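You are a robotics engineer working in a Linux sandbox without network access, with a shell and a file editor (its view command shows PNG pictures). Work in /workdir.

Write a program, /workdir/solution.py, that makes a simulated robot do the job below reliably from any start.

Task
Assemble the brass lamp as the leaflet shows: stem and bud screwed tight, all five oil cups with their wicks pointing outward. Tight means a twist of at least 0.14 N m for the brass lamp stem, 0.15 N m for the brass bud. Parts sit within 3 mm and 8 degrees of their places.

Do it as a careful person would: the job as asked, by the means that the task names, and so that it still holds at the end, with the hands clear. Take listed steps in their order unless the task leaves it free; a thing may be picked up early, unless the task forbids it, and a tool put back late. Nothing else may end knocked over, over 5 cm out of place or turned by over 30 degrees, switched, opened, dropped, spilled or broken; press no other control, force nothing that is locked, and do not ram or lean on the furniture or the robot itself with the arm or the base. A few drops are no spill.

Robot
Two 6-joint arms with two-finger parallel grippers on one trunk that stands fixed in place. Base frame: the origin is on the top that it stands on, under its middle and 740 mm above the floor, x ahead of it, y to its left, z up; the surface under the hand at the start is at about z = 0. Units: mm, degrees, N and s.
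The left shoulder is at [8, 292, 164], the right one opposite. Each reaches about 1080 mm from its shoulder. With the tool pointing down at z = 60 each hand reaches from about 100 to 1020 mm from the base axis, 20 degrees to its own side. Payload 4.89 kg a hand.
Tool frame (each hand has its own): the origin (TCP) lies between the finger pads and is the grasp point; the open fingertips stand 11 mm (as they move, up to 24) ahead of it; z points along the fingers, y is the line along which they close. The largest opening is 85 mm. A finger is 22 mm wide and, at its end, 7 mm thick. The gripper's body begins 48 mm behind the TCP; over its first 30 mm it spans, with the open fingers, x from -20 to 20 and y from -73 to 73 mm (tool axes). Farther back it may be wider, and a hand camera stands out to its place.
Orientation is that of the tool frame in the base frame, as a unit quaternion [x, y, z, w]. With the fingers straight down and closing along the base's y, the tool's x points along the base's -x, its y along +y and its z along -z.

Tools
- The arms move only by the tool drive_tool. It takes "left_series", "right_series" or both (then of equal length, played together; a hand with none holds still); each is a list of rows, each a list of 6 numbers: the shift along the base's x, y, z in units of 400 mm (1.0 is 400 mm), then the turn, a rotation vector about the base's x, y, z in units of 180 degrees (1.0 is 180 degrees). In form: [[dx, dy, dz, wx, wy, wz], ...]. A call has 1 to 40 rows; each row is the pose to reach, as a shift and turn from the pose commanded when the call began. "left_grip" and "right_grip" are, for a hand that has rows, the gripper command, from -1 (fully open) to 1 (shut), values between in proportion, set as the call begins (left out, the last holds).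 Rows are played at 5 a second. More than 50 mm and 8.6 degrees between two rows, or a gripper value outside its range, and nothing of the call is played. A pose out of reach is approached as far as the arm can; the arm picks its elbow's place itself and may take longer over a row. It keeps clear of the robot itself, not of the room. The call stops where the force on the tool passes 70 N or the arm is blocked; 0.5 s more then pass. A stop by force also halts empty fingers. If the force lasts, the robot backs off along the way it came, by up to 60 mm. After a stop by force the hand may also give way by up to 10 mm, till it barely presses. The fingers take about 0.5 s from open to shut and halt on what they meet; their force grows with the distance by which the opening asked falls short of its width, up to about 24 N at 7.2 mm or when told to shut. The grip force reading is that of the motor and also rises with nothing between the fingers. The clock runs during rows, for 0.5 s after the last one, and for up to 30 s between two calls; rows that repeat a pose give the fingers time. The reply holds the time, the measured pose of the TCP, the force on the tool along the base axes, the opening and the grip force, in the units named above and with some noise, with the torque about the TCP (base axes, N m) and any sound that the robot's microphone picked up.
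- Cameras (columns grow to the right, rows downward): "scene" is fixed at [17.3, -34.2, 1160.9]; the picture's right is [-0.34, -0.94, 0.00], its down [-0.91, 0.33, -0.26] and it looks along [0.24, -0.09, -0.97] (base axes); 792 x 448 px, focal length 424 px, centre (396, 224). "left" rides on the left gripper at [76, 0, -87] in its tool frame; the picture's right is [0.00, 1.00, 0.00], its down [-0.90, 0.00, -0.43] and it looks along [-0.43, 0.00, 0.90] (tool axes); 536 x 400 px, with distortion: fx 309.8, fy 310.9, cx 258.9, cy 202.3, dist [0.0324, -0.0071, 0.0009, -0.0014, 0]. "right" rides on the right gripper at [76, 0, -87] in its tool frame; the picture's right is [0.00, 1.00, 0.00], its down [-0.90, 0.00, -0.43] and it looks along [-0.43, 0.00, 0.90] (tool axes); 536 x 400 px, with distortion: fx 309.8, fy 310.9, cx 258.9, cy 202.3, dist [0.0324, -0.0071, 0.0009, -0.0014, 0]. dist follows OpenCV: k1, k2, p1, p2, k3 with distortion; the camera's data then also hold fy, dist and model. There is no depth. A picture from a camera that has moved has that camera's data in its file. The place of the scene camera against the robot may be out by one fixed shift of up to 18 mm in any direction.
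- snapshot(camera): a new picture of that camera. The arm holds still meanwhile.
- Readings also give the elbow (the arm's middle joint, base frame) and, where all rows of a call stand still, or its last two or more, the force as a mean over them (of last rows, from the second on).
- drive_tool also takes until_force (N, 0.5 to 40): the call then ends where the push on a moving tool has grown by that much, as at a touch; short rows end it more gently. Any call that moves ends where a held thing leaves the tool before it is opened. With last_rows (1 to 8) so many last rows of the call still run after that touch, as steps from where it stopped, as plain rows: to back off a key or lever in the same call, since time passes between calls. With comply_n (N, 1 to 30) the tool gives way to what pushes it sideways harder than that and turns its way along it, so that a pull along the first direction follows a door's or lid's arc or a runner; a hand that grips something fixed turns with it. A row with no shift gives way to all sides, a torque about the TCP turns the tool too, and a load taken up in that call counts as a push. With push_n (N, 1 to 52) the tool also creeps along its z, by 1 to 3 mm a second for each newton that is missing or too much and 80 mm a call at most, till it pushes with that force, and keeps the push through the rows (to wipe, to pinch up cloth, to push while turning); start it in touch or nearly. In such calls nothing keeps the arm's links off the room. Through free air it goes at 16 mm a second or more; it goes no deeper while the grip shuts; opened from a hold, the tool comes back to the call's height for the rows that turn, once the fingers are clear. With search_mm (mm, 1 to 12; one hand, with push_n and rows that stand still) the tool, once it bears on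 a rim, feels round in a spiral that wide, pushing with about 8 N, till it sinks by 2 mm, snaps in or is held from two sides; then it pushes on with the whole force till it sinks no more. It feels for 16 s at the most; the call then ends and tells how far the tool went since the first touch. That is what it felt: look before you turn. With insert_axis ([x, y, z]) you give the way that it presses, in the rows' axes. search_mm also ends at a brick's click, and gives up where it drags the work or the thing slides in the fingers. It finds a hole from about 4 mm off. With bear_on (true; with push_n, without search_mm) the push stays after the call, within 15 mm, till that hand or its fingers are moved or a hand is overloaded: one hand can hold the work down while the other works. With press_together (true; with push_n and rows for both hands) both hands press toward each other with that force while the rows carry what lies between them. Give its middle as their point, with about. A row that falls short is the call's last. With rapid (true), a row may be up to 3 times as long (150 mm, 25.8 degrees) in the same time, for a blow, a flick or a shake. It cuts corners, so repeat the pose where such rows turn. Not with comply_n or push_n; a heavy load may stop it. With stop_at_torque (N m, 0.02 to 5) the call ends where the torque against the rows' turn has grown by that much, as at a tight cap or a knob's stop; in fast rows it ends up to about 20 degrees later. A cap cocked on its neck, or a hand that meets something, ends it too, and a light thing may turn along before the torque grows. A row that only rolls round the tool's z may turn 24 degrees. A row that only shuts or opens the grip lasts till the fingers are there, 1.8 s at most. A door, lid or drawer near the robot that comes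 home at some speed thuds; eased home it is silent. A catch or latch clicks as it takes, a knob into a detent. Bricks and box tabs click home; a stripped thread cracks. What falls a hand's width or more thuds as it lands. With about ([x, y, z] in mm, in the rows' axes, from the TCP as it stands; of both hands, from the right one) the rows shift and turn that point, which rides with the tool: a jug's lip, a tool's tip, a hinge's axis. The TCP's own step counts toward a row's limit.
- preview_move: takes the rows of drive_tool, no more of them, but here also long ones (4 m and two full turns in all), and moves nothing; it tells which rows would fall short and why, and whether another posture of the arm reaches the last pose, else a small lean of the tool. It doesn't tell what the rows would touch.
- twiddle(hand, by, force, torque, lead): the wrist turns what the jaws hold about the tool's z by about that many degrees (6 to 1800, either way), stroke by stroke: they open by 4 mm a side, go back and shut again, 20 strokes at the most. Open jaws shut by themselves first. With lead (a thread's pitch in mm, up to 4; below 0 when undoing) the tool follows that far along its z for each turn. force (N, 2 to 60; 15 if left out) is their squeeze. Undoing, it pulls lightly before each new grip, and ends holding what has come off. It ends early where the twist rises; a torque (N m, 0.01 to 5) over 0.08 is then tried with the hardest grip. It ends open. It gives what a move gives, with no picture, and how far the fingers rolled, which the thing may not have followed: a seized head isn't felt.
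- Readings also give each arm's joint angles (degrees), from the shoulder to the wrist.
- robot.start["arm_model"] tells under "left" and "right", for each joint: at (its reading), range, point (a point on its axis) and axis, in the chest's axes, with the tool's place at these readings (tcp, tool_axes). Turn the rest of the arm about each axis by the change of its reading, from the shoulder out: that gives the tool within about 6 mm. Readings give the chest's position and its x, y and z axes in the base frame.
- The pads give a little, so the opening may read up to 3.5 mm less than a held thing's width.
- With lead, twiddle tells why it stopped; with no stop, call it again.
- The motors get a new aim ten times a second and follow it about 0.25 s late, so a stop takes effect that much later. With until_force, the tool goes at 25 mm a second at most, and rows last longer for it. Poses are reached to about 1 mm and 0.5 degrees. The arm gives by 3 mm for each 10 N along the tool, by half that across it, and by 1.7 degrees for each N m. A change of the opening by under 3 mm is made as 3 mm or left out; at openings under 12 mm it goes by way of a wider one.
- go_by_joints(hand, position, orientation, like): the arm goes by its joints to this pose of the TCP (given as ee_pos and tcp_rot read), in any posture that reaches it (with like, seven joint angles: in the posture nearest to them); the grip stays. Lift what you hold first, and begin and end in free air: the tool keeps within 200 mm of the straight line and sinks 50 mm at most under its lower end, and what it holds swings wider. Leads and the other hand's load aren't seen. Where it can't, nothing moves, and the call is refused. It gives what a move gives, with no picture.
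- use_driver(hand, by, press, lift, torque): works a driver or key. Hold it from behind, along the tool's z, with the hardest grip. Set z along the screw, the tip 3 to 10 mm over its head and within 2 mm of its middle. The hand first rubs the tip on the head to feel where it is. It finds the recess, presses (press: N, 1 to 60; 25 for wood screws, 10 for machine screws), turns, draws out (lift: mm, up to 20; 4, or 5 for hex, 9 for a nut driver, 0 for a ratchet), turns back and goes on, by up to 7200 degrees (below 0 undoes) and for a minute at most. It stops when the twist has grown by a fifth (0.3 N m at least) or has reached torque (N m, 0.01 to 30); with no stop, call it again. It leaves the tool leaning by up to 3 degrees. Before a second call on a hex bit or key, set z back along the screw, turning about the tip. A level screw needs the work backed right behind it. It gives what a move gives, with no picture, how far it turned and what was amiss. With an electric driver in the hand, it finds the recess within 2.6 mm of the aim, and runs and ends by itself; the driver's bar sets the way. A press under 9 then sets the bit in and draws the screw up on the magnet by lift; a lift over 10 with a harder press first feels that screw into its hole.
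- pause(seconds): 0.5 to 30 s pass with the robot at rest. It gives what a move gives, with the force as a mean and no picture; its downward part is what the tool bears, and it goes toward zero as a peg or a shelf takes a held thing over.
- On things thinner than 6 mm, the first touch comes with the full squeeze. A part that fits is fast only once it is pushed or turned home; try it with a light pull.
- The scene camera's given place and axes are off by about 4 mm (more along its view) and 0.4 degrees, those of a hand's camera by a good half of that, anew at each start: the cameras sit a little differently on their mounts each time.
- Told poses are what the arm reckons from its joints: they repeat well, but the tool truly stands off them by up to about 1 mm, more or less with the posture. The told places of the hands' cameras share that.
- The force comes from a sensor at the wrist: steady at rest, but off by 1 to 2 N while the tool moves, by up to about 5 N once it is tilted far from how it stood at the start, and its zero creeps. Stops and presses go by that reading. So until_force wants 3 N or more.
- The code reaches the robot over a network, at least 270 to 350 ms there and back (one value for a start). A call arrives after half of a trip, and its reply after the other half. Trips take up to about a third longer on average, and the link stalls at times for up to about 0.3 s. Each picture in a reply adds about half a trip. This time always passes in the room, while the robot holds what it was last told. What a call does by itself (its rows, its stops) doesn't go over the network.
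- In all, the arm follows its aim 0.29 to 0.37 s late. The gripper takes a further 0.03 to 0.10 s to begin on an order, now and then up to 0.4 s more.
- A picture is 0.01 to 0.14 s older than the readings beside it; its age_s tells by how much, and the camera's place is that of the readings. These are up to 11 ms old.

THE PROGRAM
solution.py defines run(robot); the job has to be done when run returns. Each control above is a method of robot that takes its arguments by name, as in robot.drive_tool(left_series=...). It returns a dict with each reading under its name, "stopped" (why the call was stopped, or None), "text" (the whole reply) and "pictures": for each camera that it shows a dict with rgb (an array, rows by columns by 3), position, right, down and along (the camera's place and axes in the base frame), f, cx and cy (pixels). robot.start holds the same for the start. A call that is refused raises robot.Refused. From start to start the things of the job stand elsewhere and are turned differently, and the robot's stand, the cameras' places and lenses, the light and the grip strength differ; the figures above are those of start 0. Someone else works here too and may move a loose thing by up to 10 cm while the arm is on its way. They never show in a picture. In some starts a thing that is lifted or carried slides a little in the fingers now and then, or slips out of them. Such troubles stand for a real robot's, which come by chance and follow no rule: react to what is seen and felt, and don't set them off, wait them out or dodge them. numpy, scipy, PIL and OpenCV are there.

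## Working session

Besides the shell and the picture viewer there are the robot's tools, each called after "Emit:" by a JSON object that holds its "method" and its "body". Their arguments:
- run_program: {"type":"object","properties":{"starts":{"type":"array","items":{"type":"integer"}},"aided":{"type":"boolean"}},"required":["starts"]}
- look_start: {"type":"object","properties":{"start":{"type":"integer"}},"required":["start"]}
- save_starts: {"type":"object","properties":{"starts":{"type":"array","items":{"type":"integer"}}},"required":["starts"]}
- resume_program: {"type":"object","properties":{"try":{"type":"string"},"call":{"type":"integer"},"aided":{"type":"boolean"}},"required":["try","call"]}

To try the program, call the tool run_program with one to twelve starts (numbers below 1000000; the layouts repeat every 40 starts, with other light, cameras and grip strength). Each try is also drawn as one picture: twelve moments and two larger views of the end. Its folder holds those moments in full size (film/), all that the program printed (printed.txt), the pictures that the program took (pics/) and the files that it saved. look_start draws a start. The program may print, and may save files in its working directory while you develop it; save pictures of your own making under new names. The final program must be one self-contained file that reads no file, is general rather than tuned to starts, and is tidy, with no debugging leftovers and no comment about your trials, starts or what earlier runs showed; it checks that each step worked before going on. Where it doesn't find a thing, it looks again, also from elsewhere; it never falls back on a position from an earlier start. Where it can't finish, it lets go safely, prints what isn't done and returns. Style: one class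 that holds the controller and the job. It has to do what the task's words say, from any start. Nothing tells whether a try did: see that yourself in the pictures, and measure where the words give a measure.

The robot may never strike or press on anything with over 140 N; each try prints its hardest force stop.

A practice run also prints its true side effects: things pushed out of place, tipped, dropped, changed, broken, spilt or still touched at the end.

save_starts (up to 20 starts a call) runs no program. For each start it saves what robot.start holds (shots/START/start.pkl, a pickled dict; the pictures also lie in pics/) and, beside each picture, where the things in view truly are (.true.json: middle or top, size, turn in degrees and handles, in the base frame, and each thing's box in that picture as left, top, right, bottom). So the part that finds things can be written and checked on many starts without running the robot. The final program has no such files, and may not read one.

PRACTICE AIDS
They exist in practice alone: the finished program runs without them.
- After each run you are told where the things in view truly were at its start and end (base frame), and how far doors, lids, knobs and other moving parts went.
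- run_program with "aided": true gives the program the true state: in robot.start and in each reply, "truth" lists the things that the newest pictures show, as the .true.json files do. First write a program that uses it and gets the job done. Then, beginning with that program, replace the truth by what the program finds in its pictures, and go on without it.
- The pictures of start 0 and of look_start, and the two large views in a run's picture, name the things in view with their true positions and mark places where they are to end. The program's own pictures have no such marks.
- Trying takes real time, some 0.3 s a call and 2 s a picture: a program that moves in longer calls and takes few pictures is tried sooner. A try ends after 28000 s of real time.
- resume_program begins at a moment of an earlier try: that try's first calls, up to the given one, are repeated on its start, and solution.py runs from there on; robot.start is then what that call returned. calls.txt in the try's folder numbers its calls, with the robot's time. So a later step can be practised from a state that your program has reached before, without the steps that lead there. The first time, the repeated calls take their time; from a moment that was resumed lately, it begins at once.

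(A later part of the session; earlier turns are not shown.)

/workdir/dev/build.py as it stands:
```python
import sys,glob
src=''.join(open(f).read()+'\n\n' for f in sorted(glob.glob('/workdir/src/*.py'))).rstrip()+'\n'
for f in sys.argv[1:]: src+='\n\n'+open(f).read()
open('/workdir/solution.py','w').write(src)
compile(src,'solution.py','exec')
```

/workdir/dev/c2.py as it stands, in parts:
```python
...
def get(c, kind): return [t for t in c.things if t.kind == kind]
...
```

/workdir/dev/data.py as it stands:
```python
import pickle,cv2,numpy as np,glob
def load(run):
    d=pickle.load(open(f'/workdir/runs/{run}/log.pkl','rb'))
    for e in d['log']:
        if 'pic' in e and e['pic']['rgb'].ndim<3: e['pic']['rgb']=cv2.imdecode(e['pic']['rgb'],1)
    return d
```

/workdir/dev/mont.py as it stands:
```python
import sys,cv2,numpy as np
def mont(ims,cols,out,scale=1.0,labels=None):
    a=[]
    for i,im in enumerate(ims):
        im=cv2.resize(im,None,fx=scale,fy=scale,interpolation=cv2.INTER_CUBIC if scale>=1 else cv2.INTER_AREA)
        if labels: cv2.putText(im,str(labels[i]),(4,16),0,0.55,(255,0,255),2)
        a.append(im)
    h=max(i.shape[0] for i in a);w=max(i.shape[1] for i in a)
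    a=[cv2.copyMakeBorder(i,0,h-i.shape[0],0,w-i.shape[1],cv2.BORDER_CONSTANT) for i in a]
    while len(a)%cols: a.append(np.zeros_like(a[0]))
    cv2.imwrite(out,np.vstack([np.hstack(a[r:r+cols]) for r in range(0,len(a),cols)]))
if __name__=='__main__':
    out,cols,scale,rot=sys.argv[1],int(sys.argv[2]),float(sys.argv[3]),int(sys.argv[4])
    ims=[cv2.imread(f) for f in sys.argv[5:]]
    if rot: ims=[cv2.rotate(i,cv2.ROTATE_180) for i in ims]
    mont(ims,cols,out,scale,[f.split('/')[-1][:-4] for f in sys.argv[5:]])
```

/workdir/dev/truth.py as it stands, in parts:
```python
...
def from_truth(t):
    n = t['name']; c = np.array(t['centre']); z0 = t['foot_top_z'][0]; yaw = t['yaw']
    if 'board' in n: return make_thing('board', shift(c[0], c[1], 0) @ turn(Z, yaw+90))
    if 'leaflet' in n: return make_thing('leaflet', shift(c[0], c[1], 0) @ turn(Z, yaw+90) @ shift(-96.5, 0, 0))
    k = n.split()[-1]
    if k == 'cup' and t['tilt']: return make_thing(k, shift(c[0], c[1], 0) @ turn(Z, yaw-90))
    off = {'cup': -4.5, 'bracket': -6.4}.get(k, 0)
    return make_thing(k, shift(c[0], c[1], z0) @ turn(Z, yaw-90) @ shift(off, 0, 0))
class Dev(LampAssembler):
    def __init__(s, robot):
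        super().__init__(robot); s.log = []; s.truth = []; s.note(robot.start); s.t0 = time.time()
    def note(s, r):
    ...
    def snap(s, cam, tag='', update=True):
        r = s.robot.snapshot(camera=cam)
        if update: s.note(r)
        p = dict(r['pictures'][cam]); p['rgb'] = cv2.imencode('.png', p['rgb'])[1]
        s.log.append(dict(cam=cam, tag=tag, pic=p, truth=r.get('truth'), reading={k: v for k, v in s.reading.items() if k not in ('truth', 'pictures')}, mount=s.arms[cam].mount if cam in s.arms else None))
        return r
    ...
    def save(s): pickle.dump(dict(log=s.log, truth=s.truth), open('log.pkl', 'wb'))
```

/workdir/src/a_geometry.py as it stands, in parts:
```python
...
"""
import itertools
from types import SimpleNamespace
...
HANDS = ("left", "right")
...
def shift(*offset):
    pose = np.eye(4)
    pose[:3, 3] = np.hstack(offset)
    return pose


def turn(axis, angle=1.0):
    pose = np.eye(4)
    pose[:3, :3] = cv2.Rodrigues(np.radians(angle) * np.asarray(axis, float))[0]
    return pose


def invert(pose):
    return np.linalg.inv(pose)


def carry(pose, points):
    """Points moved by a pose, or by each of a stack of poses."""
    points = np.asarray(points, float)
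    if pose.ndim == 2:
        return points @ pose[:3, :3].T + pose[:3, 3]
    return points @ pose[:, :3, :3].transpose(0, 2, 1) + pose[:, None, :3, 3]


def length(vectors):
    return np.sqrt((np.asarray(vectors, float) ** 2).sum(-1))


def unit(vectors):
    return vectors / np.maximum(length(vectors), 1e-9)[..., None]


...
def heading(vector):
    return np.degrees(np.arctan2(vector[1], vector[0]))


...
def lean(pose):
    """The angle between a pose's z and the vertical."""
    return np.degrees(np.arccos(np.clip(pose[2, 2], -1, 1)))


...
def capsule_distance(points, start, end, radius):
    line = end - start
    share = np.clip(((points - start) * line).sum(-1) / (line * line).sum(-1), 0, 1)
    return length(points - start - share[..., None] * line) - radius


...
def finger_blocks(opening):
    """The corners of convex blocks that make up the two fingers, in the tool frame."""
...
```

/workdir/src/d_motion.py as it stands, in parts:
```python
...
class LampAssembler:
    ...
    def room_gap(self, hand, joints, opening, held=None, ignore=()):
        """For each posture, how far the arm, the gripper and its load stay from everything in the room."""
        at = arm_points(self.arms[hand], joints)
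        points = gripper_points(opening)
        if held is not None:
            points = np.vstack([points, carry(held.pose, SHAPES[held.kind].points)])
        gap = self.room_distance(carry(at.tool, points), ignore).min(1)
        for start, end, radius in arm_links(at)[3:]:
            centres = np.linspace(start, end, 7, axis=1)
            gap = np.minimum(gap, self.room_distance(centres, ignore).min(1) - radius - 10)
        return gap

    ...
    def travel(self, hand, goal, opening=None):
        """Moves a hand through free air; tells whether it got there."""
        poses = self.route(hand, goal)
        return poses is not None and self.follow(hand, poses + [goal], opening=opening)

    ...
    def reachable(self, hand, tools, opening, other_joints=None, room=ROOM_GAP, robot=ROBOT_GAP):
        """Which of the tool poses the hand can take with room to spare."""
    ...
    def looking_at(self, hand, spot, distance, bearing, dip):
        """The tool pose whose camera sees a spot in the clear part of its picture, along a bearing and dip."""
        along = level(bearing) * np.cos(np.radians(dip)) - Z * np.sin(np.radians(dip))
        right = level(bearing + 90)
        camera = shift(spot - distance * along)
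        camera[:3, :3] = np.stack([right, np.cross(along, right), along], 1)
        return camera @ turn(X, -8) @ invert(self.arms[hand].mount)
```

View /workdir/pics/m1.png

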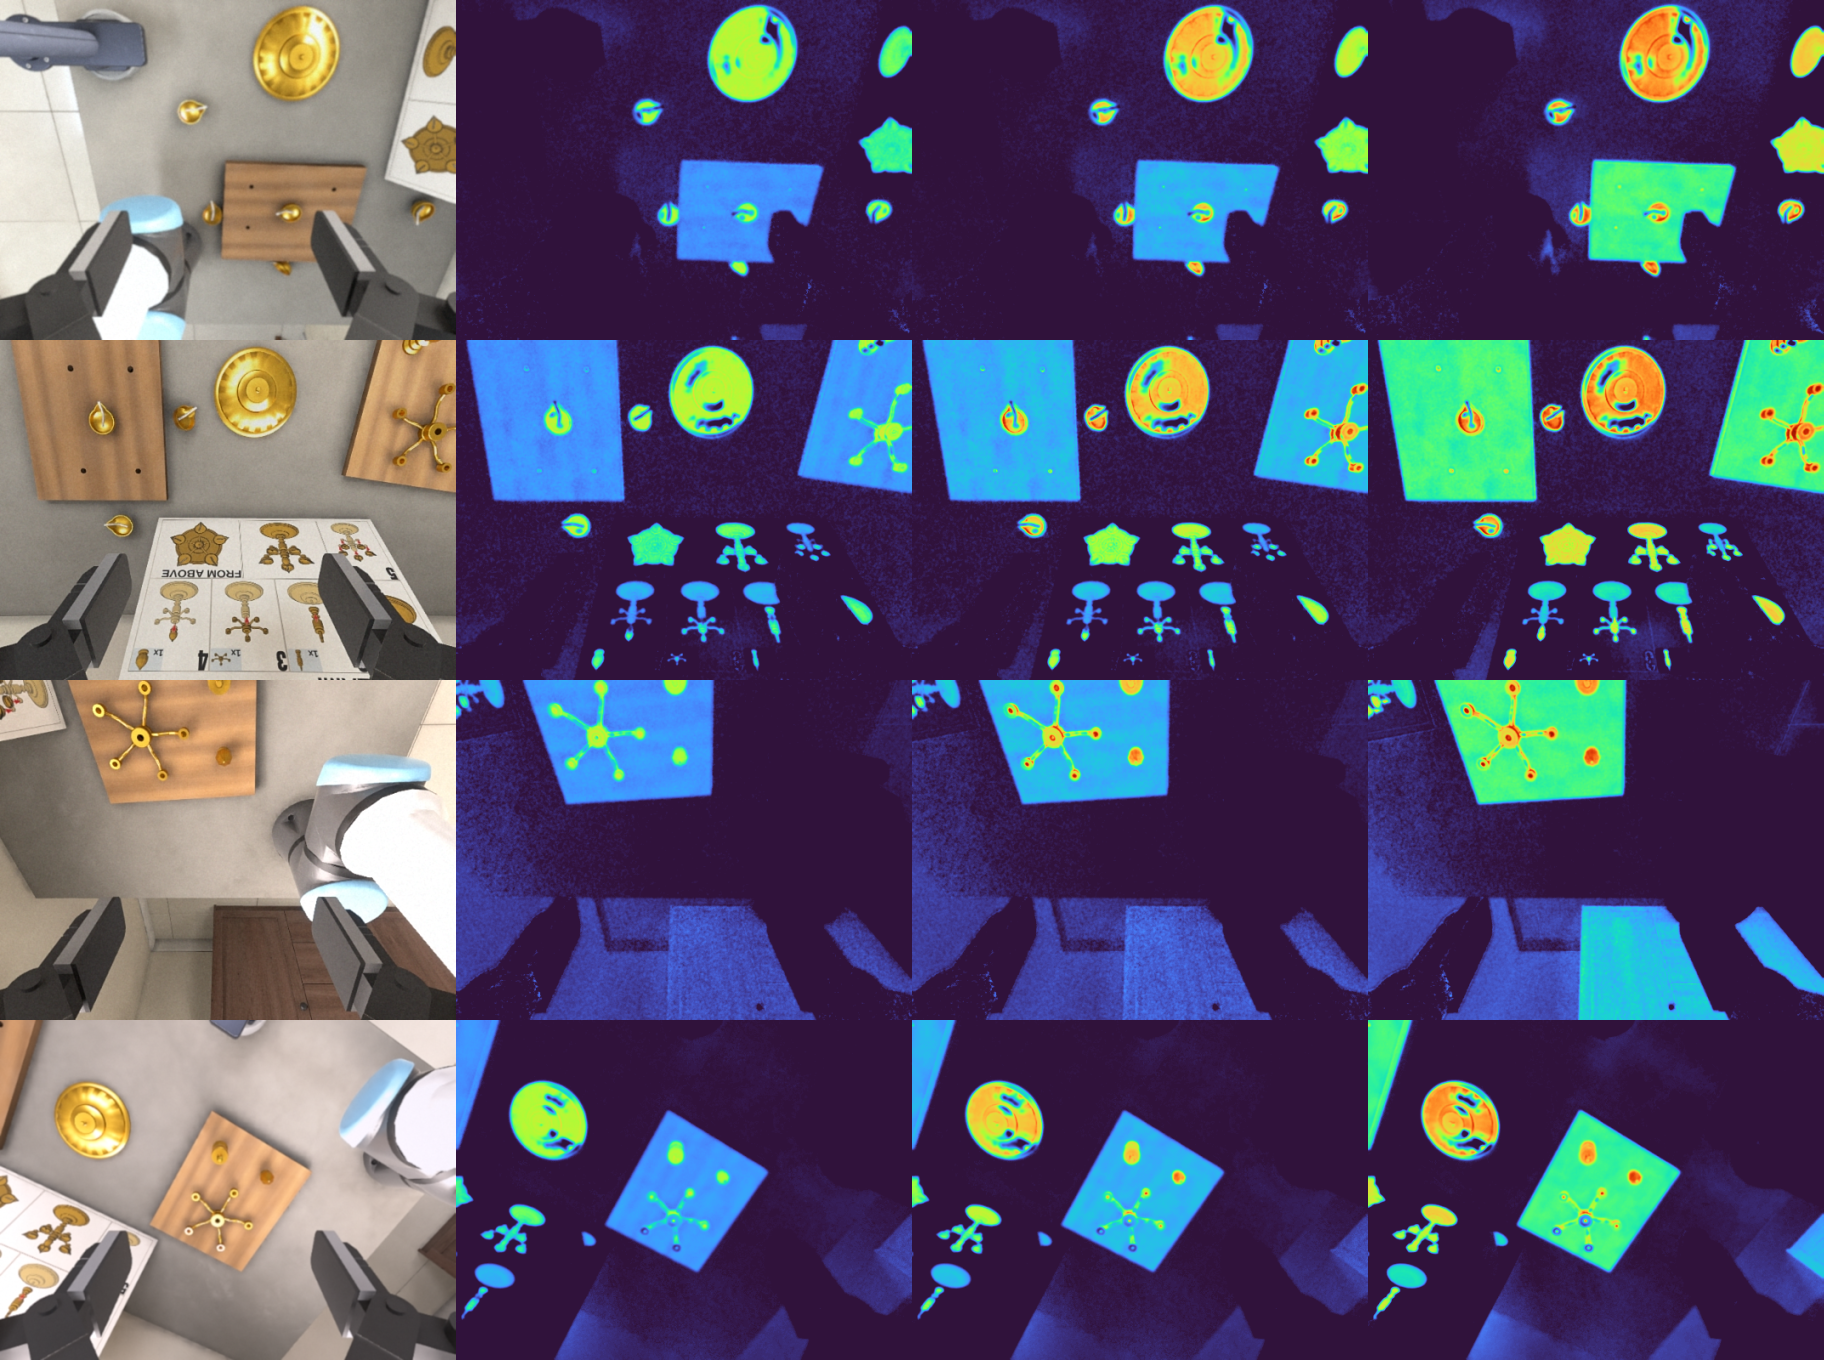

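```bash
cd /workdir && cp src/b_shapes.py dev/old_shapes.py && cat > src/b_shapes.py <<'E'
# ---------------------------------------------------------------- the shapes of things
# A part's z runs up its axis from its lowest point; a cup's spout and one arm of the bracket point along x.

BRASS, WOOD, WHITE = 0.53, 0.2, 0.0
SOCKET_CIRCLE = 67.5
BOARD_TOP = 20.0
LEAFLET_DEPTH = 193.0
PROFILES = {
    "foot": [(0, 0), (74, 0), (74, 4), (66, 9), (65, 12), (50, 20), (33, 26), (32, 29), (19, 34), (19, 36),
             (3.9, 36), (3.9, 46), (3, 47), (0, 47)],
    "stem": [(0, 0), (15, 0), (15, 5), (11.5, 9), (11.5, 14.5), (8, 19), (8, 28), (12.5, 31), (8, 35), (9, 43.5),
             (15, 51), (15, 75), (9, 80), (14, 82), (14, 85), (5, 85), (5, 109.5), (3.9, 110.5), (3.9, 119.5),
             (3, 120.5), (0, 120.5)],
    "hub": [(5.3, 13), (5.3, 0), (14, 0), (15, 8), (15, 25), (14, 26), (5.3, 26), (5.3, 13)],
    "socket": [(0, 8), (8.5, 8), (8.5, 20.3), (4.2, 20.3), (4.2, 9), (0, 9)],
    "arm": [(13, 9), (26, 9), (40, 4), (50, 6), (61, 15)],
    "bud": [(0, 0), (11, 0), (11, 3), (8, 6), (11, 11), (13, 18), (12.5, 24), (9, 31), (4, 38), (0.7, 44), (0, 44)],
    "cup": [(0, 0), (3, 0), (3.9, 1), (3.9, 11), (8.5, 11), (17, 14.3), (21, 19.5), (21, 29.5),
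            (19.2, 29.5), (19.2, 22), (12, 19), (0, 18)],
    "spout": [(0, 9), (8, 7), (16, 4), (24, 1.8), (32, 0)],
    "wick": [(-7, 20), (11, 24), (33, 32)],
    "peg": [(0, 0), (3.5, 0), (3.5, 12), (0, 12)],
}


def resample(path, step):
    path = np.asarray(path, float)
    pieces = [np.linspace(a, b, max(int(np.ceil(length(b - a) / step)), 1), endpoint=False) for a, b in zip(path, path[1:])]
    return np.vstack(pieces + [path[-1:]])


def lathe(profile, swell=lambda radius, height, angle: 0):
    """A surface of revolution, as rings of points."""
    radius, height = resample(profile, 4).T[:, :, None]
    angle = np.linspace(-np.pi, np.pi, 4 * int(radius.max() ** 0.5 * 3.4), endpoint=False)
    radius = radius + swell(radius, height, angle)
    return np.stack(np.broadcast_arrays(radius * np.cos(angle), radius * np.sin(angle), height), -1)


def rod(path, radius):
    """A round rod along a path in the xz plane, as rings of points."""
    path = np.insert(resample(path, 3), 1, 0, axis=1)
    across = np.cross(Y, unit(np.gradient(path, axis=0)))
    angle = np.linspace(0, 2 * np.pi, 16, endpoint=False)[:, None]
    rings = path[:, None] + radius * (np.cos(angle) * across[:, None] + np.sin(angle) * Y)
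    return np.concatenate([0 * rings[:1] + path[0], rings, 0 * rings[:1] + path[-1]])


def slab(width, depth, thickness):
    outline = resample(np.array([(1, -1), (1, 1), (-1, 1), (-1, -1), (1, -1)]) * (width / 2, depth / 2), 8)[:-1]
    return np.array([np.insert(outline * scale, 2, z, axis=1) for scale, z in ((0, 0), (1, 0), (1, thickness), (0, thickness))])


def spout(radius, height, angle):
    return np.interp(np.degrees(np.abs(angle)), *np.transpose(PROFILES["spout"])) \
        * np.clip((height - 17) / 12.5, 0, 1) * np.clip((radius - 12) / 7, 0, 1)


def mesh_edges(rings, colour):
    """Each edge of a mesh as a row: middle, direction, the normals of its two faces, colour."""
    beside = np.roll(rings, -1, 1)
    normals = unit(np.cross(beside[:-1] - rings[1:], beside[1:] - rings[:-1]))
    groups = [(rings[1:-1], beside[1:-1], normals[:-1], normals[1:]), (rings[:-1], rings[1:], np.roll(normals, 1, 1), normals)]
    return np.vstack([np.concatenate([(a + b) / 2, b - a, first, second, 0 * a[..., :1] + colour], -1).reshape(-1, 13)
                      for a, b, first, second in groups])


def mesh_skin(rings, step):
    """Points that cover a mesh."""
    rings = np.concatenate([rings, rings[:, :1]], 1)
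    around = int(length(np.diff(rings, axis=1)).max() / step + 1) * (rings.shape[1] - 1)
    bands = np.vstack([np.linspace(a, b, int(length(b - a).max() / step) + 2) for a, b in zip(rings, rings[1:])])
    points = ndimage.zoom(bands, (1, around / rings.shape[1], 1), order=1).reshape(-1, 3)
    return points[np.unique(np.round(points / step).astype(int) @ (1, 1 << 12, 1 << 24), return_index=True)[1]]


def make_shape(meshes, step, spin):
    """Edges, surface points and a distance table of a thing that looks alike after a turn by spin."""
    skin = np.vstack([mesh_skin(rings, step) for rings, _ in meshes])
    edges = np.vstack([mesh_edges(rings, colour) for rings, colour in meshes])
    cell, corner = 1.4 * step, skin.min(0) - 30
    solid = np.zeros(np.ceil((skin.max(0) + 30 - corner) / cell).astype(int), bool)
    solid[tuple(np.round((skin - corner) / cell).astype(int).T)] = True
    solid = ndimage.binary_fill_holes(solid)
    table = np.where(solid, 1 - ndimage.distance_transform_edt(solid), ndimage.distance_transform_edt(~solid)) * cell
    middle = np.array([0, 0, skin[:, 2].max() / 2])
    return SimpleNamespace(
        skin=skin, step=step, edges=edges, table=table.astype(np.float32), cell=cell, corner=corner, spin=spin,
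        middle=middle, size=length(skin - middle).max(), colour=meshes[0][1], aspects={},
        points=skin[np.unique(np.round(skin / 4).astype(int) @ (1, 1 << 12, 1 << 24), return_index=True)[1]])


@functools.cache
def shape_of(kind):
    if kind == "cup":
        return make_shape([(lathe(PROFILES["cup"], spout), BRASS), (rod(PROFILES["wick"], 1.5), WHITE)], 0.5, 360)
    if kind == "bracket":
        arm = [rod(PROFILES["arm"], 2.5), lathe(PROFILES["socket"]) + SOCKET_CIRCLE * X]
        arms = [(carry(turn(Z, 72 * k), rings), BRASS) for k in range(5) for rings in arm]
        return make_shape([(lathe(PROFILES["hub"]), BRASS)] + arms, 0.7, 72)
    if kind == "board":
        return make_shape([(slab(280, 240, BOARD_TOP), WOOD)], 1.5, 180)
    if kind == "leaflet":
        face = carry(turn(Y, -54) @ shift(163, 0, -1), slab(326, 420, 1))
        return make_shape([(face, WHITE)], 3, 360)
    return make_shape([(lathe(PROFILES[kind]), WOOD if kind == "peg" else BRASS)], 0.9 if kind == "foot" else 0.6, 0)


def make_thing(kind, pose):
    return SimpleNamespace(kind=kind, pose=pose, shape=shape_of(kind))


def middle_of(thing):
    return carry(thing.pose, thing.shape.middle)


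def thing_distance(thing, points):
    """The distance from points to a thing's surface; below zero inside it."""
    shape = thing.shape
    cells = (carry(invert(thing.pose), points) - shape.corner) / shape.cell
    nearest = np.clip(cells, 0, np.array(shape.table.shape) - 1)
    distance = shape.table[tuple(np.moveaxis(np.round(nearest).astype(int), -1, 0))]
    beyond = length(cells - nearest) * shape.cell
    return np.where(beyond > 0, np.hypot(distance, beyond), distance)
E
sed -i 's/^import itertools/import functools\nimport itertools/' src/a_geometry.py
cat > src/c_vision.py <<'E'
# ---------------------------------------------------------------- pictures

def camera_pose(picture):
    pose = shift(picture["position"])
    pose[:3, :3] = Rotation.from_matrix(np.stack([picture[axis] for axis in ("right", "down", "along")], 1)).as_matrix()
    return pose


def make_view(picture, pose):
    """A picture without lens distortion and colour cast, with the pose of its camera."""
    lens = np.array([[picture["f"], 0, picture["cx"]], [0, picture.get("fy", picture["f"]), picture["cy"]], [0, 0, 1]])
    rgb = cv2.undistort(np.asarray(picture["rgb"], np.float32), lens, np.array(picture.get("dist", [0.0] * 5)))
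    rgb = cv2.GaussianBlur(rgb, (0, 0), 0.6) + 4
    greys = rgb[(rgb.min(2) > 0.78 * rgb.max(2)) & (rgb.min(2) > 50) & (rgb.max(2) < 235)]
    glare = (rgb[..., 0] > 245) & (rgb[..., 1] > 235)
    if len(greys):
        rgb /= np.median(greys / greys.mean(1, keepdims=True), 0)
    hidden = np.ones(rgb.shape[:2], np.uint8)
    hidden[9:-9, 12:-12] = 0
    return SimpleNamespace(pose=pose, lens=lens, rgb=rgb, yellow=(rgb[..., 1] - rgb[..., 2]) / (rgb[..., 0] + 8),
                           glare=glare, hidden=hidden, grey=np.median(greys) if len(greys) else 128.0)


def project(view, points):
    """The pixels and the depths of points in a view."""
    local = carry(invert(view.pose), points)
    depth = np.maximum(local[..., 2], 1e-3)
    return np.clip(local[..., :2] / depth[..., None], -9, 9) * np.diag(view.lens)[:2] + view.lens[:2, 2], depth


def pixel_values(image, pixels, outside=0):
    index = np.round(pixels).astype(int)
    within = np.clip(index, 0, np.array(image.shape[1::-1]) - 1)
    return np.where((index == within).all(-1), image[within[..., 1], within[..., 0]], outside)


def paint_hull(mask, view, points):
    pixels, depth = project(view, points)
    if (depth > 15).sum() > 2:
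        cv2.fillConvexPoly(mask, cv2.convexHull(np.round(pixels[depth > 15]).astype(np.int32)), 1)


def depth_map(view, things, coarse):
    """The depth of the nearest thing in each square of so many pixels, drawn back by one square."""
    size = np.ceil(np.array(view.hidden.shape) / coarse).astype(int) + 1
    nearest = np.full(size.prod(), 1e4, np.float32)
    for thing in things:
        pixels, depth = project(view, carry(thing.pose, thing.shape.skin))
        cells = np.round(pixels / coarse).astype(int)
        within = ((cells >= 0) & (cells < size[::-1])).all(1)
        np.minimum.at(nearest, cells[within] @ (1, size[1]), depth[within].astype(np.float32))
    return nearest.reshape(size)


def visible_edges(view, thing, others=()):
    """The rows of a thing's edges that show in a view, and which of them lie on an outline."""
    edges = thing.shape.edges
    sight = carry(invert(thing.pose), view.pose[:3, 3]) - edges[:, :3]
    first, second = (edges[:, 6:9] * sight).sum(1) > 0, (edges[:, 9:12] * sight).sum(1) > 0
    outline = first != second
    chosen = outline | (first & ((edges[:, 6:9] * edges[:, 9:12]).sum(1) < 0.75))
    edges, outline = edges[chosen], outline[chosen]
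    pixels, depth = project(view, carry(thing.pose, edges[:, :3]))
    shown = (pixel_values(view.hidden, pixels, 1) == 0) & (depth > 30)
    if thing.shape.colour == BRASS:
        others = [other for other in others if line_gap(other, view.pose[:3, 3], middle_of(thing)) < thing.shape.size]
        for group in ([thing], *([other] for other in others)):
            coarse = 1.5 * group[0].shape.step * view.lens[0, 0] / max(project(view, middle_of(group[0]))[1], 60)
            nearest = cv2.dilate(depth_map(view, group, coarse), np.ones((3, 3), np.uint8))
            shown &= depth < pixel_values(nearest, pixels / coarse, 1e4) + 0.6
    return edges[shown], outline[shown]


def line_gap(thing, start, end):
    return capsule_distance(middle_of(thing), start, end, thing.shape.size)


def seek_edges(view, thing, edges, outline, reach):
    """Looks across each model edge for one in the picture.

    Gives the edges' places, the directions of the search, how far along them the picture's edges lie, how
    clear those are, and the model edges' lengths as seen.
    """
    points = carry(thing.pose, edges[:, :3])
    along, outward = edges[:, 3:6] @ thing.pose[:3, :3].T, (edges[:, 6:9] + edges[:, 9:12]) @ thing.pose[:3, :3].T
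    across = np.cross(along, unit(points - view.pose[:3, 3]))
    lengths = length(across)
    across = unit(across) * np.where((across * outward).sum(1) < 0, -1, 1)[:, None]
    pixels, depth = project(view, points)
    tangent = unit(project(view, points + 0.1 * along)[0] - pixels)
    normal = tangent[:, ::-1] * (1, -1)
    scale = ((project(view, points + 0.1 * across)[0] - pixels) * normal).sum(1) * 10
    normal, scale = normal * np.sign(scale)[:, None], np.maximum(np.abs(scale), 1e-3)
    half = int(2 * max(reach * np.median(scale), 1.5)) + 3
    steps = np.arange(-half, half + 1) / 2
    grid = (pixels[:, None, None] + steps[:, None, None] * normal[:, None, None]
            + np.array([-1.5, 0, 1.5])[:, None] * tangent[:, None, None]).astype(np.float32)
    rgb, yellow = (cv2.remap(image, grid.reshape(len(grid), -1, 2), None, cv2.INTER_LINEAR, borderMode=cv2.BORDER_REPLICATE)
                   .reshape(*grid.shape[:3], -1) for image in (view.rgb, view.yellow))
    strength = length((rgb[:, 2:] - rgb[:, :-2]).mean(2))
    askew = length(rgb[:, 1:-1, 2] - rgb[:, 1:-1, 0]) / 3
    fading = (yellow[:, :-2] - yellow[:, 2:]).mean((2, 3)) * np.where(edges[:, 12] == WHITE, -1, 1)[:, None]
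    clear = np.maximum(strength - 1.5 * askew - 1, 0)
    clear = clear / (clear + 6) * np.clip(0.8 + 8 * fading * outline[:, None], 0.3, 1)
    before, peak, after = strength[:, :-2], strength[:, 1:-1], strength[:, 2:]
    offsets = (steps[2:-2] + 0.25 * (after - before) / np.maximum(2 * peak - before - after, 1e-3)) / scale[:, None]
    clear = clear[:, 1:-1] * (peak >= before) * (peak > after) * (pixel_values(view.hidden, grid[:, 2:-2, 1], 1) == 0)
    best = np.arange(len(points)), (clear * np.exp(-(offsets / reach) ** 2)).argmax(1)
    return SimpleNamespace(points=points, across=across, offset=np.clip(offsets[best], -2 * reach, 2 * reach),
                           clear=clear[best], lengths=lengths, pixel=1 / scale)


def small_move(twist, about):
    return shift(about + twist[3:]) @ turn(twist[:3]) @ shift(-about)


FREE = (30, 30, 30, 30, 30, 30)


def fit(thing, views, others=(), doubt=FREE, reaches=(4, 3, 2, 1.5, 1, 1)):
    """The thing moved so that its edges lie on those in the views, with a quality from 0 to 1.

    Doubt tells how far its pose may be out: three angles and three lengths. Each view may be out a little too.
    """
    start, thing = thing.pose, make_thing(thing.kind, thing.pose)
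    views = [SimpleNamespace(**vars(view)) for view in views]
    stiffness = np.hstack([doubt, [0.5] * 3 * len(views)]) ** -2.0
    moved = np.zeros(len(stiffness))
    for count, reach in enumerate(reaches):
        if count % 2 == 0:
            shown = [visible_edges(view, thing, others) for view in views]
        matrix, vector, agreed, total = np.diag(stiffness), -stiffness * moved, 0, 1e-6
        for k, (view, (edges, outline)) in enumerate(zip(views, shown)):
            if len(edges):
                found = seek_edges(view, thing, edges, outline, reach)
                slopes = np.zeros((len(edges), len(moved)))
                slopes[:, :3] = np.radians(np.cross(found.points - middle_of(thing), found.across))
                slopes[:, 3:6], slopes[:, 6 + 3 * k:9 + 3 * k] = found.across, -found.across
                weight = found.lengths * found.clear / (1 + (found.offset / np.maximum(reach / 2.5, found.pixel / 2)) ** 2) ** 2
                matrix += slopes.T @ (slopes * weight[:, None]) / reach ** 2
                vector += slopes.T @ (weight * found.offset) / reach ** 2
                agreed += (found.lengths * found.clear * np.exp(-(found.offset / np.maximum(0.8, found.pixel)) ** 2)).sum()
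                total += found.lengths.sum()
        step = np.linalg.solve(matrix, vector)
        moved += step
        thing.pose = small_move(step[:6], middle_of(thing)) @ thing.pose
        for view, offset in zip(views, step[6:].reshape(-1, 3)):
            view.pose = shift(offset) @ view.pose
    thing.quality, thing.views = agreed / total, views
    return thing
E
cat > dev/lib.py <<'E'
import sys,glob,time,pickle
sys.path.insert(0,'/workdir/dev')
for _f in sorted(glob.glob('/workdir/src/*.py')): exec(compile(open(_f).read(),_f,'exec'))
from data import load
from mont import mont
exec(open('/workdir/dev/truth.py').read().split('class Dev')[0])
np.set_printoptions(precision=2,suppress=True,linewidth=170)
def tool_of(e):
    r=e['reading'];h=e['cam']; p=shift(r[h+'_ee_pos']); p[:3,:3]=Rotation.from_quat(r[h+'_tcp_rot']).as_matrix(); return p
def view_of(e,corr=np.eye(4)):
    v=make_view(e['pic'],camera_pose(e['pic'])@corr); v.raw=e['pic']['rgb']
    tool=camera_pose(e['pic'])@invert(e['mount']); v.tool=tool
    m=np.zeros_like(v.hidden)
    for b in finger_blocks(e['reading'][e['cam']+'_opening']): paint_hull(m,v,carry(tool,b))
    v.hidden|=cv2.dilate(m,np.ones((7,7),np.uint8))
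    return v
def truths(e,kind): return [from_truth(t) for t in e['truth'] if t['name'].endswith(kind) and 'foot_top_z' in t]
def overlay(v,things,others=(),half=None,out=420,centre=None):
    c,d=project(v,middle_of(things[0]) if centre is None else centre)
    half=half or things[0].shape.size*1.15
    s=out/2/(half*v.lens[0,0]/d)
    M=np.array([[s,0,out/2-s*c[0]],[0,s,out/2-s*c[1]]])
    im=cv2.warpAffine(np.clip(v.rgb[...,::-1],0,255).astype(np.uint8),M,(out,out),flags=cv2.INTER_CUBIC)
    hid=cv2.warpAffine(v.hidden,M,(out,out)); im[hid>0]=im[hid>0]*0.7+np.array([60,0,0])
    for t in things:
        E,o=visible_edges(v,t,[x for x in list(others)+list(things) if x is not t])
        p=project(v,carry(t.pose,E[:,:3]))[0]*s+M[:,2]
        for q,k in zip(p,o): cv2.circle(im,tuple(np.round(q*16).astype(int)),16,(255,0,0) if k else (0,0,255),-1,cv2.LINE_AA,4)
    return im
def pose_str(t): return 'xyz %s lean %.1f yaw %.1f q %.2f'%(np.round(t.pose[:3,3],1),lean(t.pose),heading(t.pose[:3,0]),getattr(t,'quality',-1))
E
cat > /tmp/t1.py <<'E'
exec(open('/workdir/dev/lib.py').read())
for k in ('cup','bracket','board','leaflet','foot','stem','bud','peg'):
    t0=time.time(); s=shape_of(k); print(k,len(s.skin),len(s.points),len(s.edges),s.table.shape,round(s.size),'%.1fs'%(time.time()-t0))
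L=load('012_start2')['log']
ims=[]
for kind,i in (('foot',6),('bracket',10),('stem',12),('stem',13),('bud',15),('cup',24),('cup',28),('cup',31)):
    e=L[i]; v=view_of(e)
    th=min(truths(e,kind),key=lambda t:length(project(v,middle_of(t))[0]-(259,158)))
    t0=time.time(); f=fit(th,[v],doubt=(1,1,30,30,30,1)); print(kind,pose_str(th),'->',pose_str(f),'%.3fs'%(time.time()-t0))
    ims.append(overlay(f.views[0],[f],out=480))
mont(ims,4,'/workdir/pics/m1.png')
E
python3 /tmp/t1.py
```

```text
cup 27384 398 3348 (164, 146, 134) 37 0.6s
bracket 33810 1057 10480 (204, 210, 88) 76 0.7s
board 68518 9702 650 (162, 143, 39) 185 0.2s
leaflet 22378 9573 940 (60, 115, 78) 314 0.1s
foot 49258 2894 11252 (166, 166, 85) 78 0.4s
stem 28304 756 5356 (108, 108, 215) 62 0.4s
bud 8912 278 1872 (103, 103, 124) 25 0.2s
peg 976 34 216 (80, 80, 86) 7 0.1s
foot xyz [249. -18.   0.] lean 0.0 yaw -156.0 q -1.00 -> xyz [247.6 -18.3  -0.2] lean 1.0 yaw -154.8 q 0.50 0.056s
bracket xyz [318.3 263.1  20. ] lean 0.0 yaw 172.0 q -1.00 -> xyz [319.  262.7  20. ] lean 0.8 yaw 171.8 q 0.18 0.050s
stem xyz [179. 211.  20.] lean 0.0 yaw 172.0 q -1.00 -> xyz [180.9 208.9  20. ] lean 0.4 yaw 170.9 q 0.24 0.031s
stem xyz [179. 211.  20.] lean 0.0 yaw 172.0 q -1.00 -> xyz [179.8 210.8  19.9] lean 0.4 yaw 167.7 q 0.25 0.031s
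bud xyz [194. 320.  20.] lean 0.0 yaw 172.0 q -1.00 -> xyz [194.3 321.1  20.2] lean 0.2 yaw 170.5 q 0.40 0.014s
cup xyz [  -0.3 -160.1    0. ] lean 0.0 yaw -60.0 q -1.00 -> xyz [   0.2 -160.1   -0.4] lean 0.9 yaw -59.2 q 0.44 0.022s
cup xyz [ 280.5 -295.     9. ] lean 0.0 yaw -180.0 q -1.00 -> xyz [ 279.9 -296.3    9.6] lean 0.5 yaw 179.6 q 0.45 0.022s
cup xyz [ 395.7 -129.2    0. ] lean 0.0 yaw 112.0 q -1.00 -> xyz [ 396.  -128.5   -0.6] lean 0.6 yaw 110.5 q 0.43 0.022s
```

View /workdir/pics/m1.png

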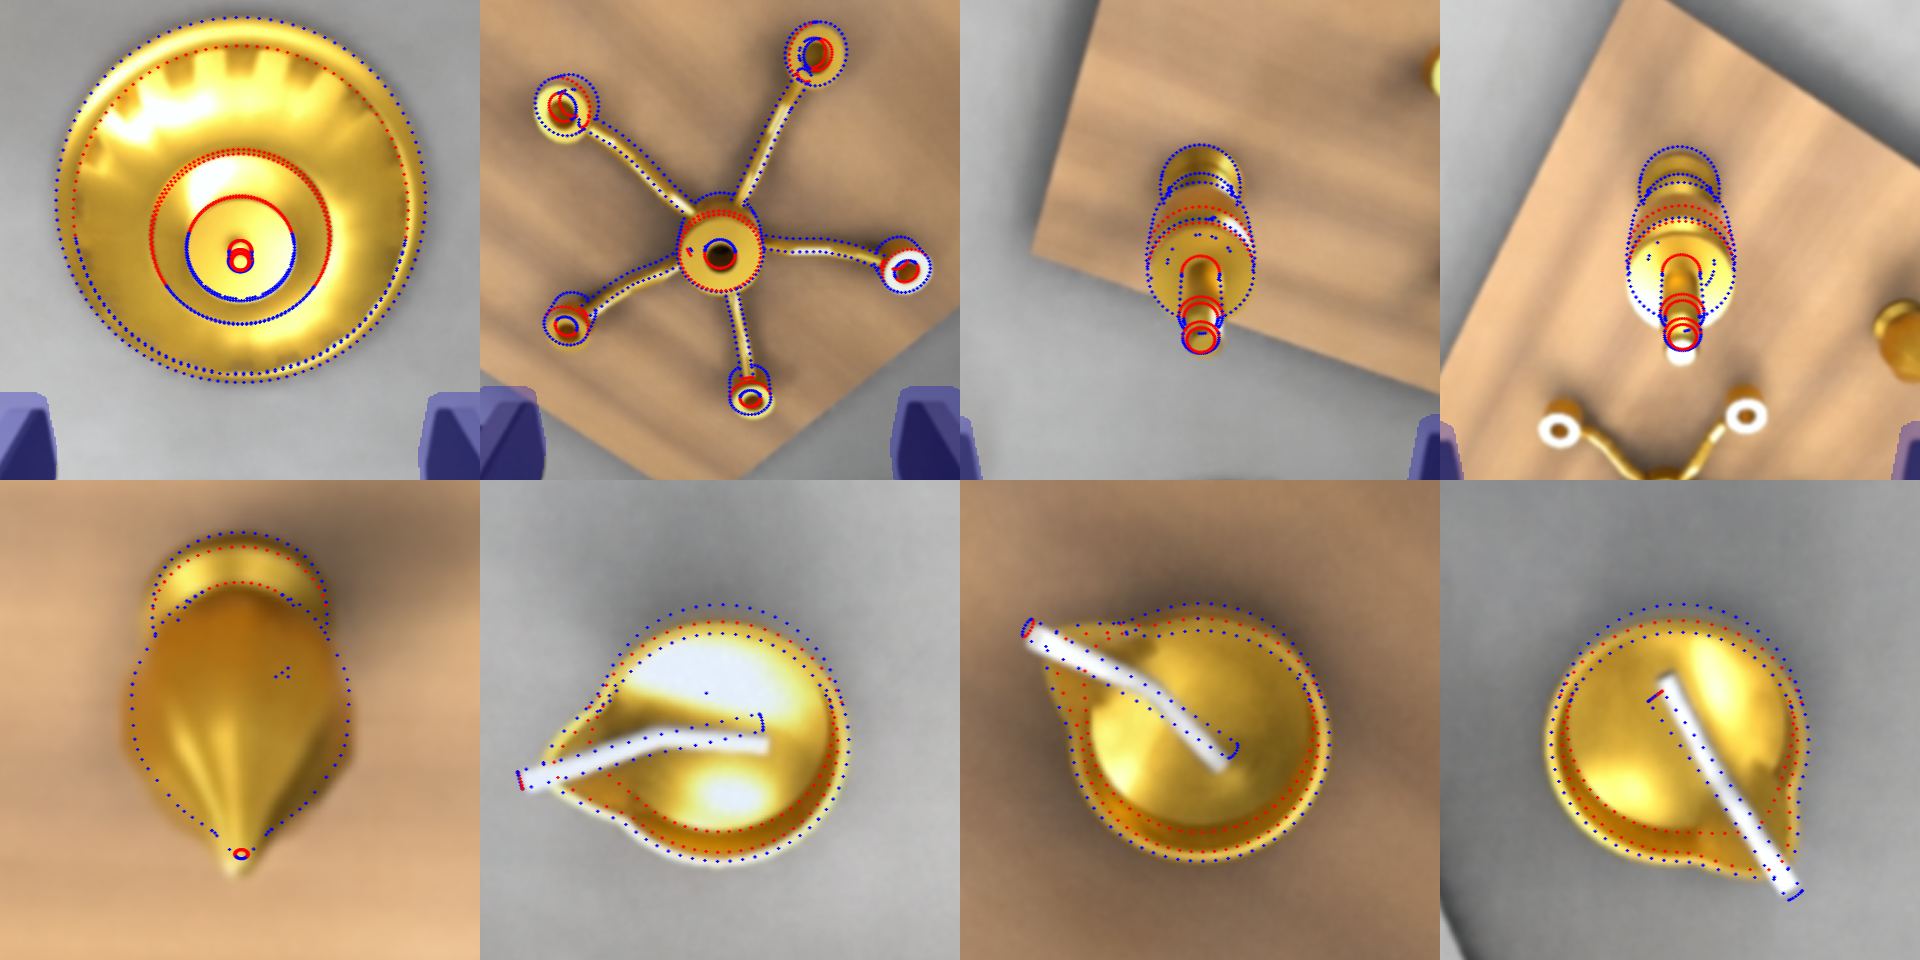

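```bash
cd /workdir && python3 - <<'E'
s=open('dev/truth.py').read()
s=s.replace("        super().__init__(robot); s.log","""        if 'arm_model' not in robot.start or 'left' not in robot.start.get('pictures', {}):
            st = dict(robot.pause(seconds=0.5)); st.setdefault('chest position', [0, 0, 163.8])
            st['arm_model'] = {h: dict(point=[[60.2, y, 0.1]]) for h, y in (('left', 420.1), ('right', -419.9))}
            sn = {h: robot.snapshot(camera=h) for h in HANDS}
            st['pictures'] = {h: sn[h]['pictures'][h] for h in HANDS}; st['truth'] = sum((sn[h].get('truth', []) for h in HANDS), [])
            robot.start = st
        super().__init__(robot); s.log""")
open('dev/truth.py','w').write(s)
s=open('src/d_motion.py').read()
s=s.replace("SHAPES[held.kind].points","held.shape.points")
open('src/d_motion.py','w').write(s)
E
cat > dev/c3.py <<'E'
def run(robot):
    c = Dev(robot)
    try:
        c.snap('scene')
        h = 'right'; F = np.array([325., -155, 0])
        for spot, b, dist, dip in (((0, 0, 169), 90, 150, 0), ((0, 0, 140), 90, 200, 0), ((67.5, 1, 143), 90, 135, 0), ((67.5, 1, 143), 110, 135, -12), ((0, 0, 80), 90, 190, 0), ((0, 0, 30), 90, 200, 14),
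                                   ((-54, -41, 143), 127, 135, 0), ((-54, -41, 143), 37, 135, 0), ((0, 0, 169), 37, 170, 0), ((0, 0, 80), 37, 200, 0)):
            T = c.looking_at(h, F+spot, dist, b, dip)
            if c.reachable(h, [T], 85, room=8, robot=30)[0] and c.travel(h, T): c.snap(h, 'side')
            else: print('no', spot, b)
    finally: c.save()
E
python3 dev/build.py dev/truth.py dev/c3.py; tail -2 runs/013_start28/calls.txt
```

```text
124 455.5 s snapshot
125 459.0 s drive_tool
```

Emit:
{"method": "resume_program", "body": {"try": "runs/013_start28", "call": 125, "aided": true}}

```text
start 28: the program ran to its end; ended at 486 s after 14 calls; force stops 0; side effects: none; picture: runs/014_start28/film.png
truly, at the start (base frame, mm): brass lamp foot middle [324.0, -155.0, 24.0], turned -111.0 degrees; five-armed brass bracket middle [364.0, 160.0, 33.0], turned -90.0 degrees; brass oil cup middle [32.0, -189.0, 15.0], turned 156.0 degrees; brass oil cup middle [161.0, -518.0, 9.0], turned -79.0 degrees; brass oil cup middle [326.0, -395.0, 24.0], turned -90.0 degrees; brass oil cup middle [554.0, -423.0, 15.0], turned 15.0 degrees; brass oil cup middle [307.0, -560.0, 14.0], turned 131.0 degrees; brass lamp stem middle [240.0, 91.0, 80.0], turned -90.0 degrees; brass bud middle [240.0, 201.0, 42.0], turned -90.0 degrees; brass lamp leaflet middle [598.0, -136.0, 133.0], turned -89.0 degrees; stem board middle [325.0, 160.0, 16.0], turned -90.0 degrees; oil cup board middle [330.0, -415.0, 10.0], turned -90.0 degrees
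truly, at the end (base frame, mm): brass lamp foot middle [325.0, -155.0, 24.0], turned -113.0 degrees; five-armed brass bracket middle [320.0, -152.0, 134.0], turned -125.0 degrees; brass oil cup middle [32.0, -189.0, 15.0], turned 156.0 degrees; brass oil cup middle [267.0, -199.0, 145.0], turned -53.0 degrees; brass oil cup middle [397.0, -154.0, 145.0], turned 91.0 degrees; brass lamp stem middle [325.0, -155.0, 96.0], turned -88.0 degrees; brass bud middle [325.0, -155.0, 169.0], turned -156.0 degrees; oil cup board middle [330.0, -415.0, 10.0], turned -90.0 degrees; brass lamp leaflet middle [598.0, -136.0, 133.0], turned -89.0 degrees; stem board middle [325.0, 160.0, 16.0], turned -90.0 degrees
no (67.5, 1, 143) 110
no (0, 0, 80) 90
no (-54, -41, 143) 37
no (0, 0, 169) 37
no (0, 0, 80) 37
```

```bash
cd /workdir && cat >> dev/lib.py <<'E'
def rectify(v,origin,right,ur,vr,s=12,grid=5,up=Z):
    u=np.arange(ur[0],ur[1],1/s); w=np.arange(vr[1],vr[0],-1/s)
    P=np.asarray(origin,float)+u[None,:,None]*right+w[:,None,None]*up
    px=project(v,P)[0].astype(np.float32)
    im=cv2.remap(np.clip(v.rgb[...,::-1],0,255).astype(np.uint8),px,None,cv2.INTER_CUBIC)
    for a in range(int(np.ceil(ur[0]/grid))*grid,int(ur[1])+1,grid):
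        x=int((a-ur[0])*s); cv2.putText(im,str(a),(x-6,12),0,0.4,(200,0,0),1)
        for b in range(int(np.ceil(vr[0]/grid))*grid,int(vr[1])+1,grid):
            y=int((vr[1]-b)*s); cv2.circle(im,(x,y),1,(255,0,0),-1)
    for b in range(int(np.ceil(vr[0]/grid))*grid,int(vr[1])+1,grid): cv2.putText(im,str(b),(0,int((vr[1]-b)*s)+4),0,0.4,(200,0,0),1)
    return im
E
cat > /tmp/t2.py <<'E'
exec(open('/workdir/dev/lib.py').read())
L=[e for e in load('014_start28')['log'] if e['tag']=='side']
V=[view_of(e) for e in L]
for v in V: print(v.pose[:3,3],v.pose[:3,2])
a=rectify(V[0],(325,-155,147),X,(-20,20),(-30,50),11)
b=rectify(V[2],(392.5,-154,130),X,(-70,40),(-15,40),13)
c=rectify(V[1],(325,-155,36),X,(-22,22),(-5,90),9.5)
d=rectify(V[3],(325,-155,0),X,(-80,80),(-5,50),9)
W=max(b.shape[1],d.shape[1])
r=np.vstack([cv2.copyMakeBorder(i,0,0,0,W-i.shape[1],0) for i in (b,d)])
H=max(i.shape[0] for i in (a,c,r))
cv2.imwrite('/workdir/pics/m1.png',np.hstack([cv2.copyMakeBorder(i,0,H-i.shape[0],0,0,0) for i in (a,r)]))
cv2.imwrite('/workdir/pics/m2.png',c)
E
python3 /tmp/t2.py
```

```text
[ 324.8 -304.8  170.4] [-0.    0.99  0.14]
[ 324.9 -355.2  141.5] [-0.    0.99  0.14]
[ 392.3 -288.9  143.5] [0.   0.99 0.14]
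[ 325.6 -348.8   79.8] [-0.01  0.99 -0.1 ]
[ 352.  -303.7  144.2] [-0.6   0.79  0.14]
```

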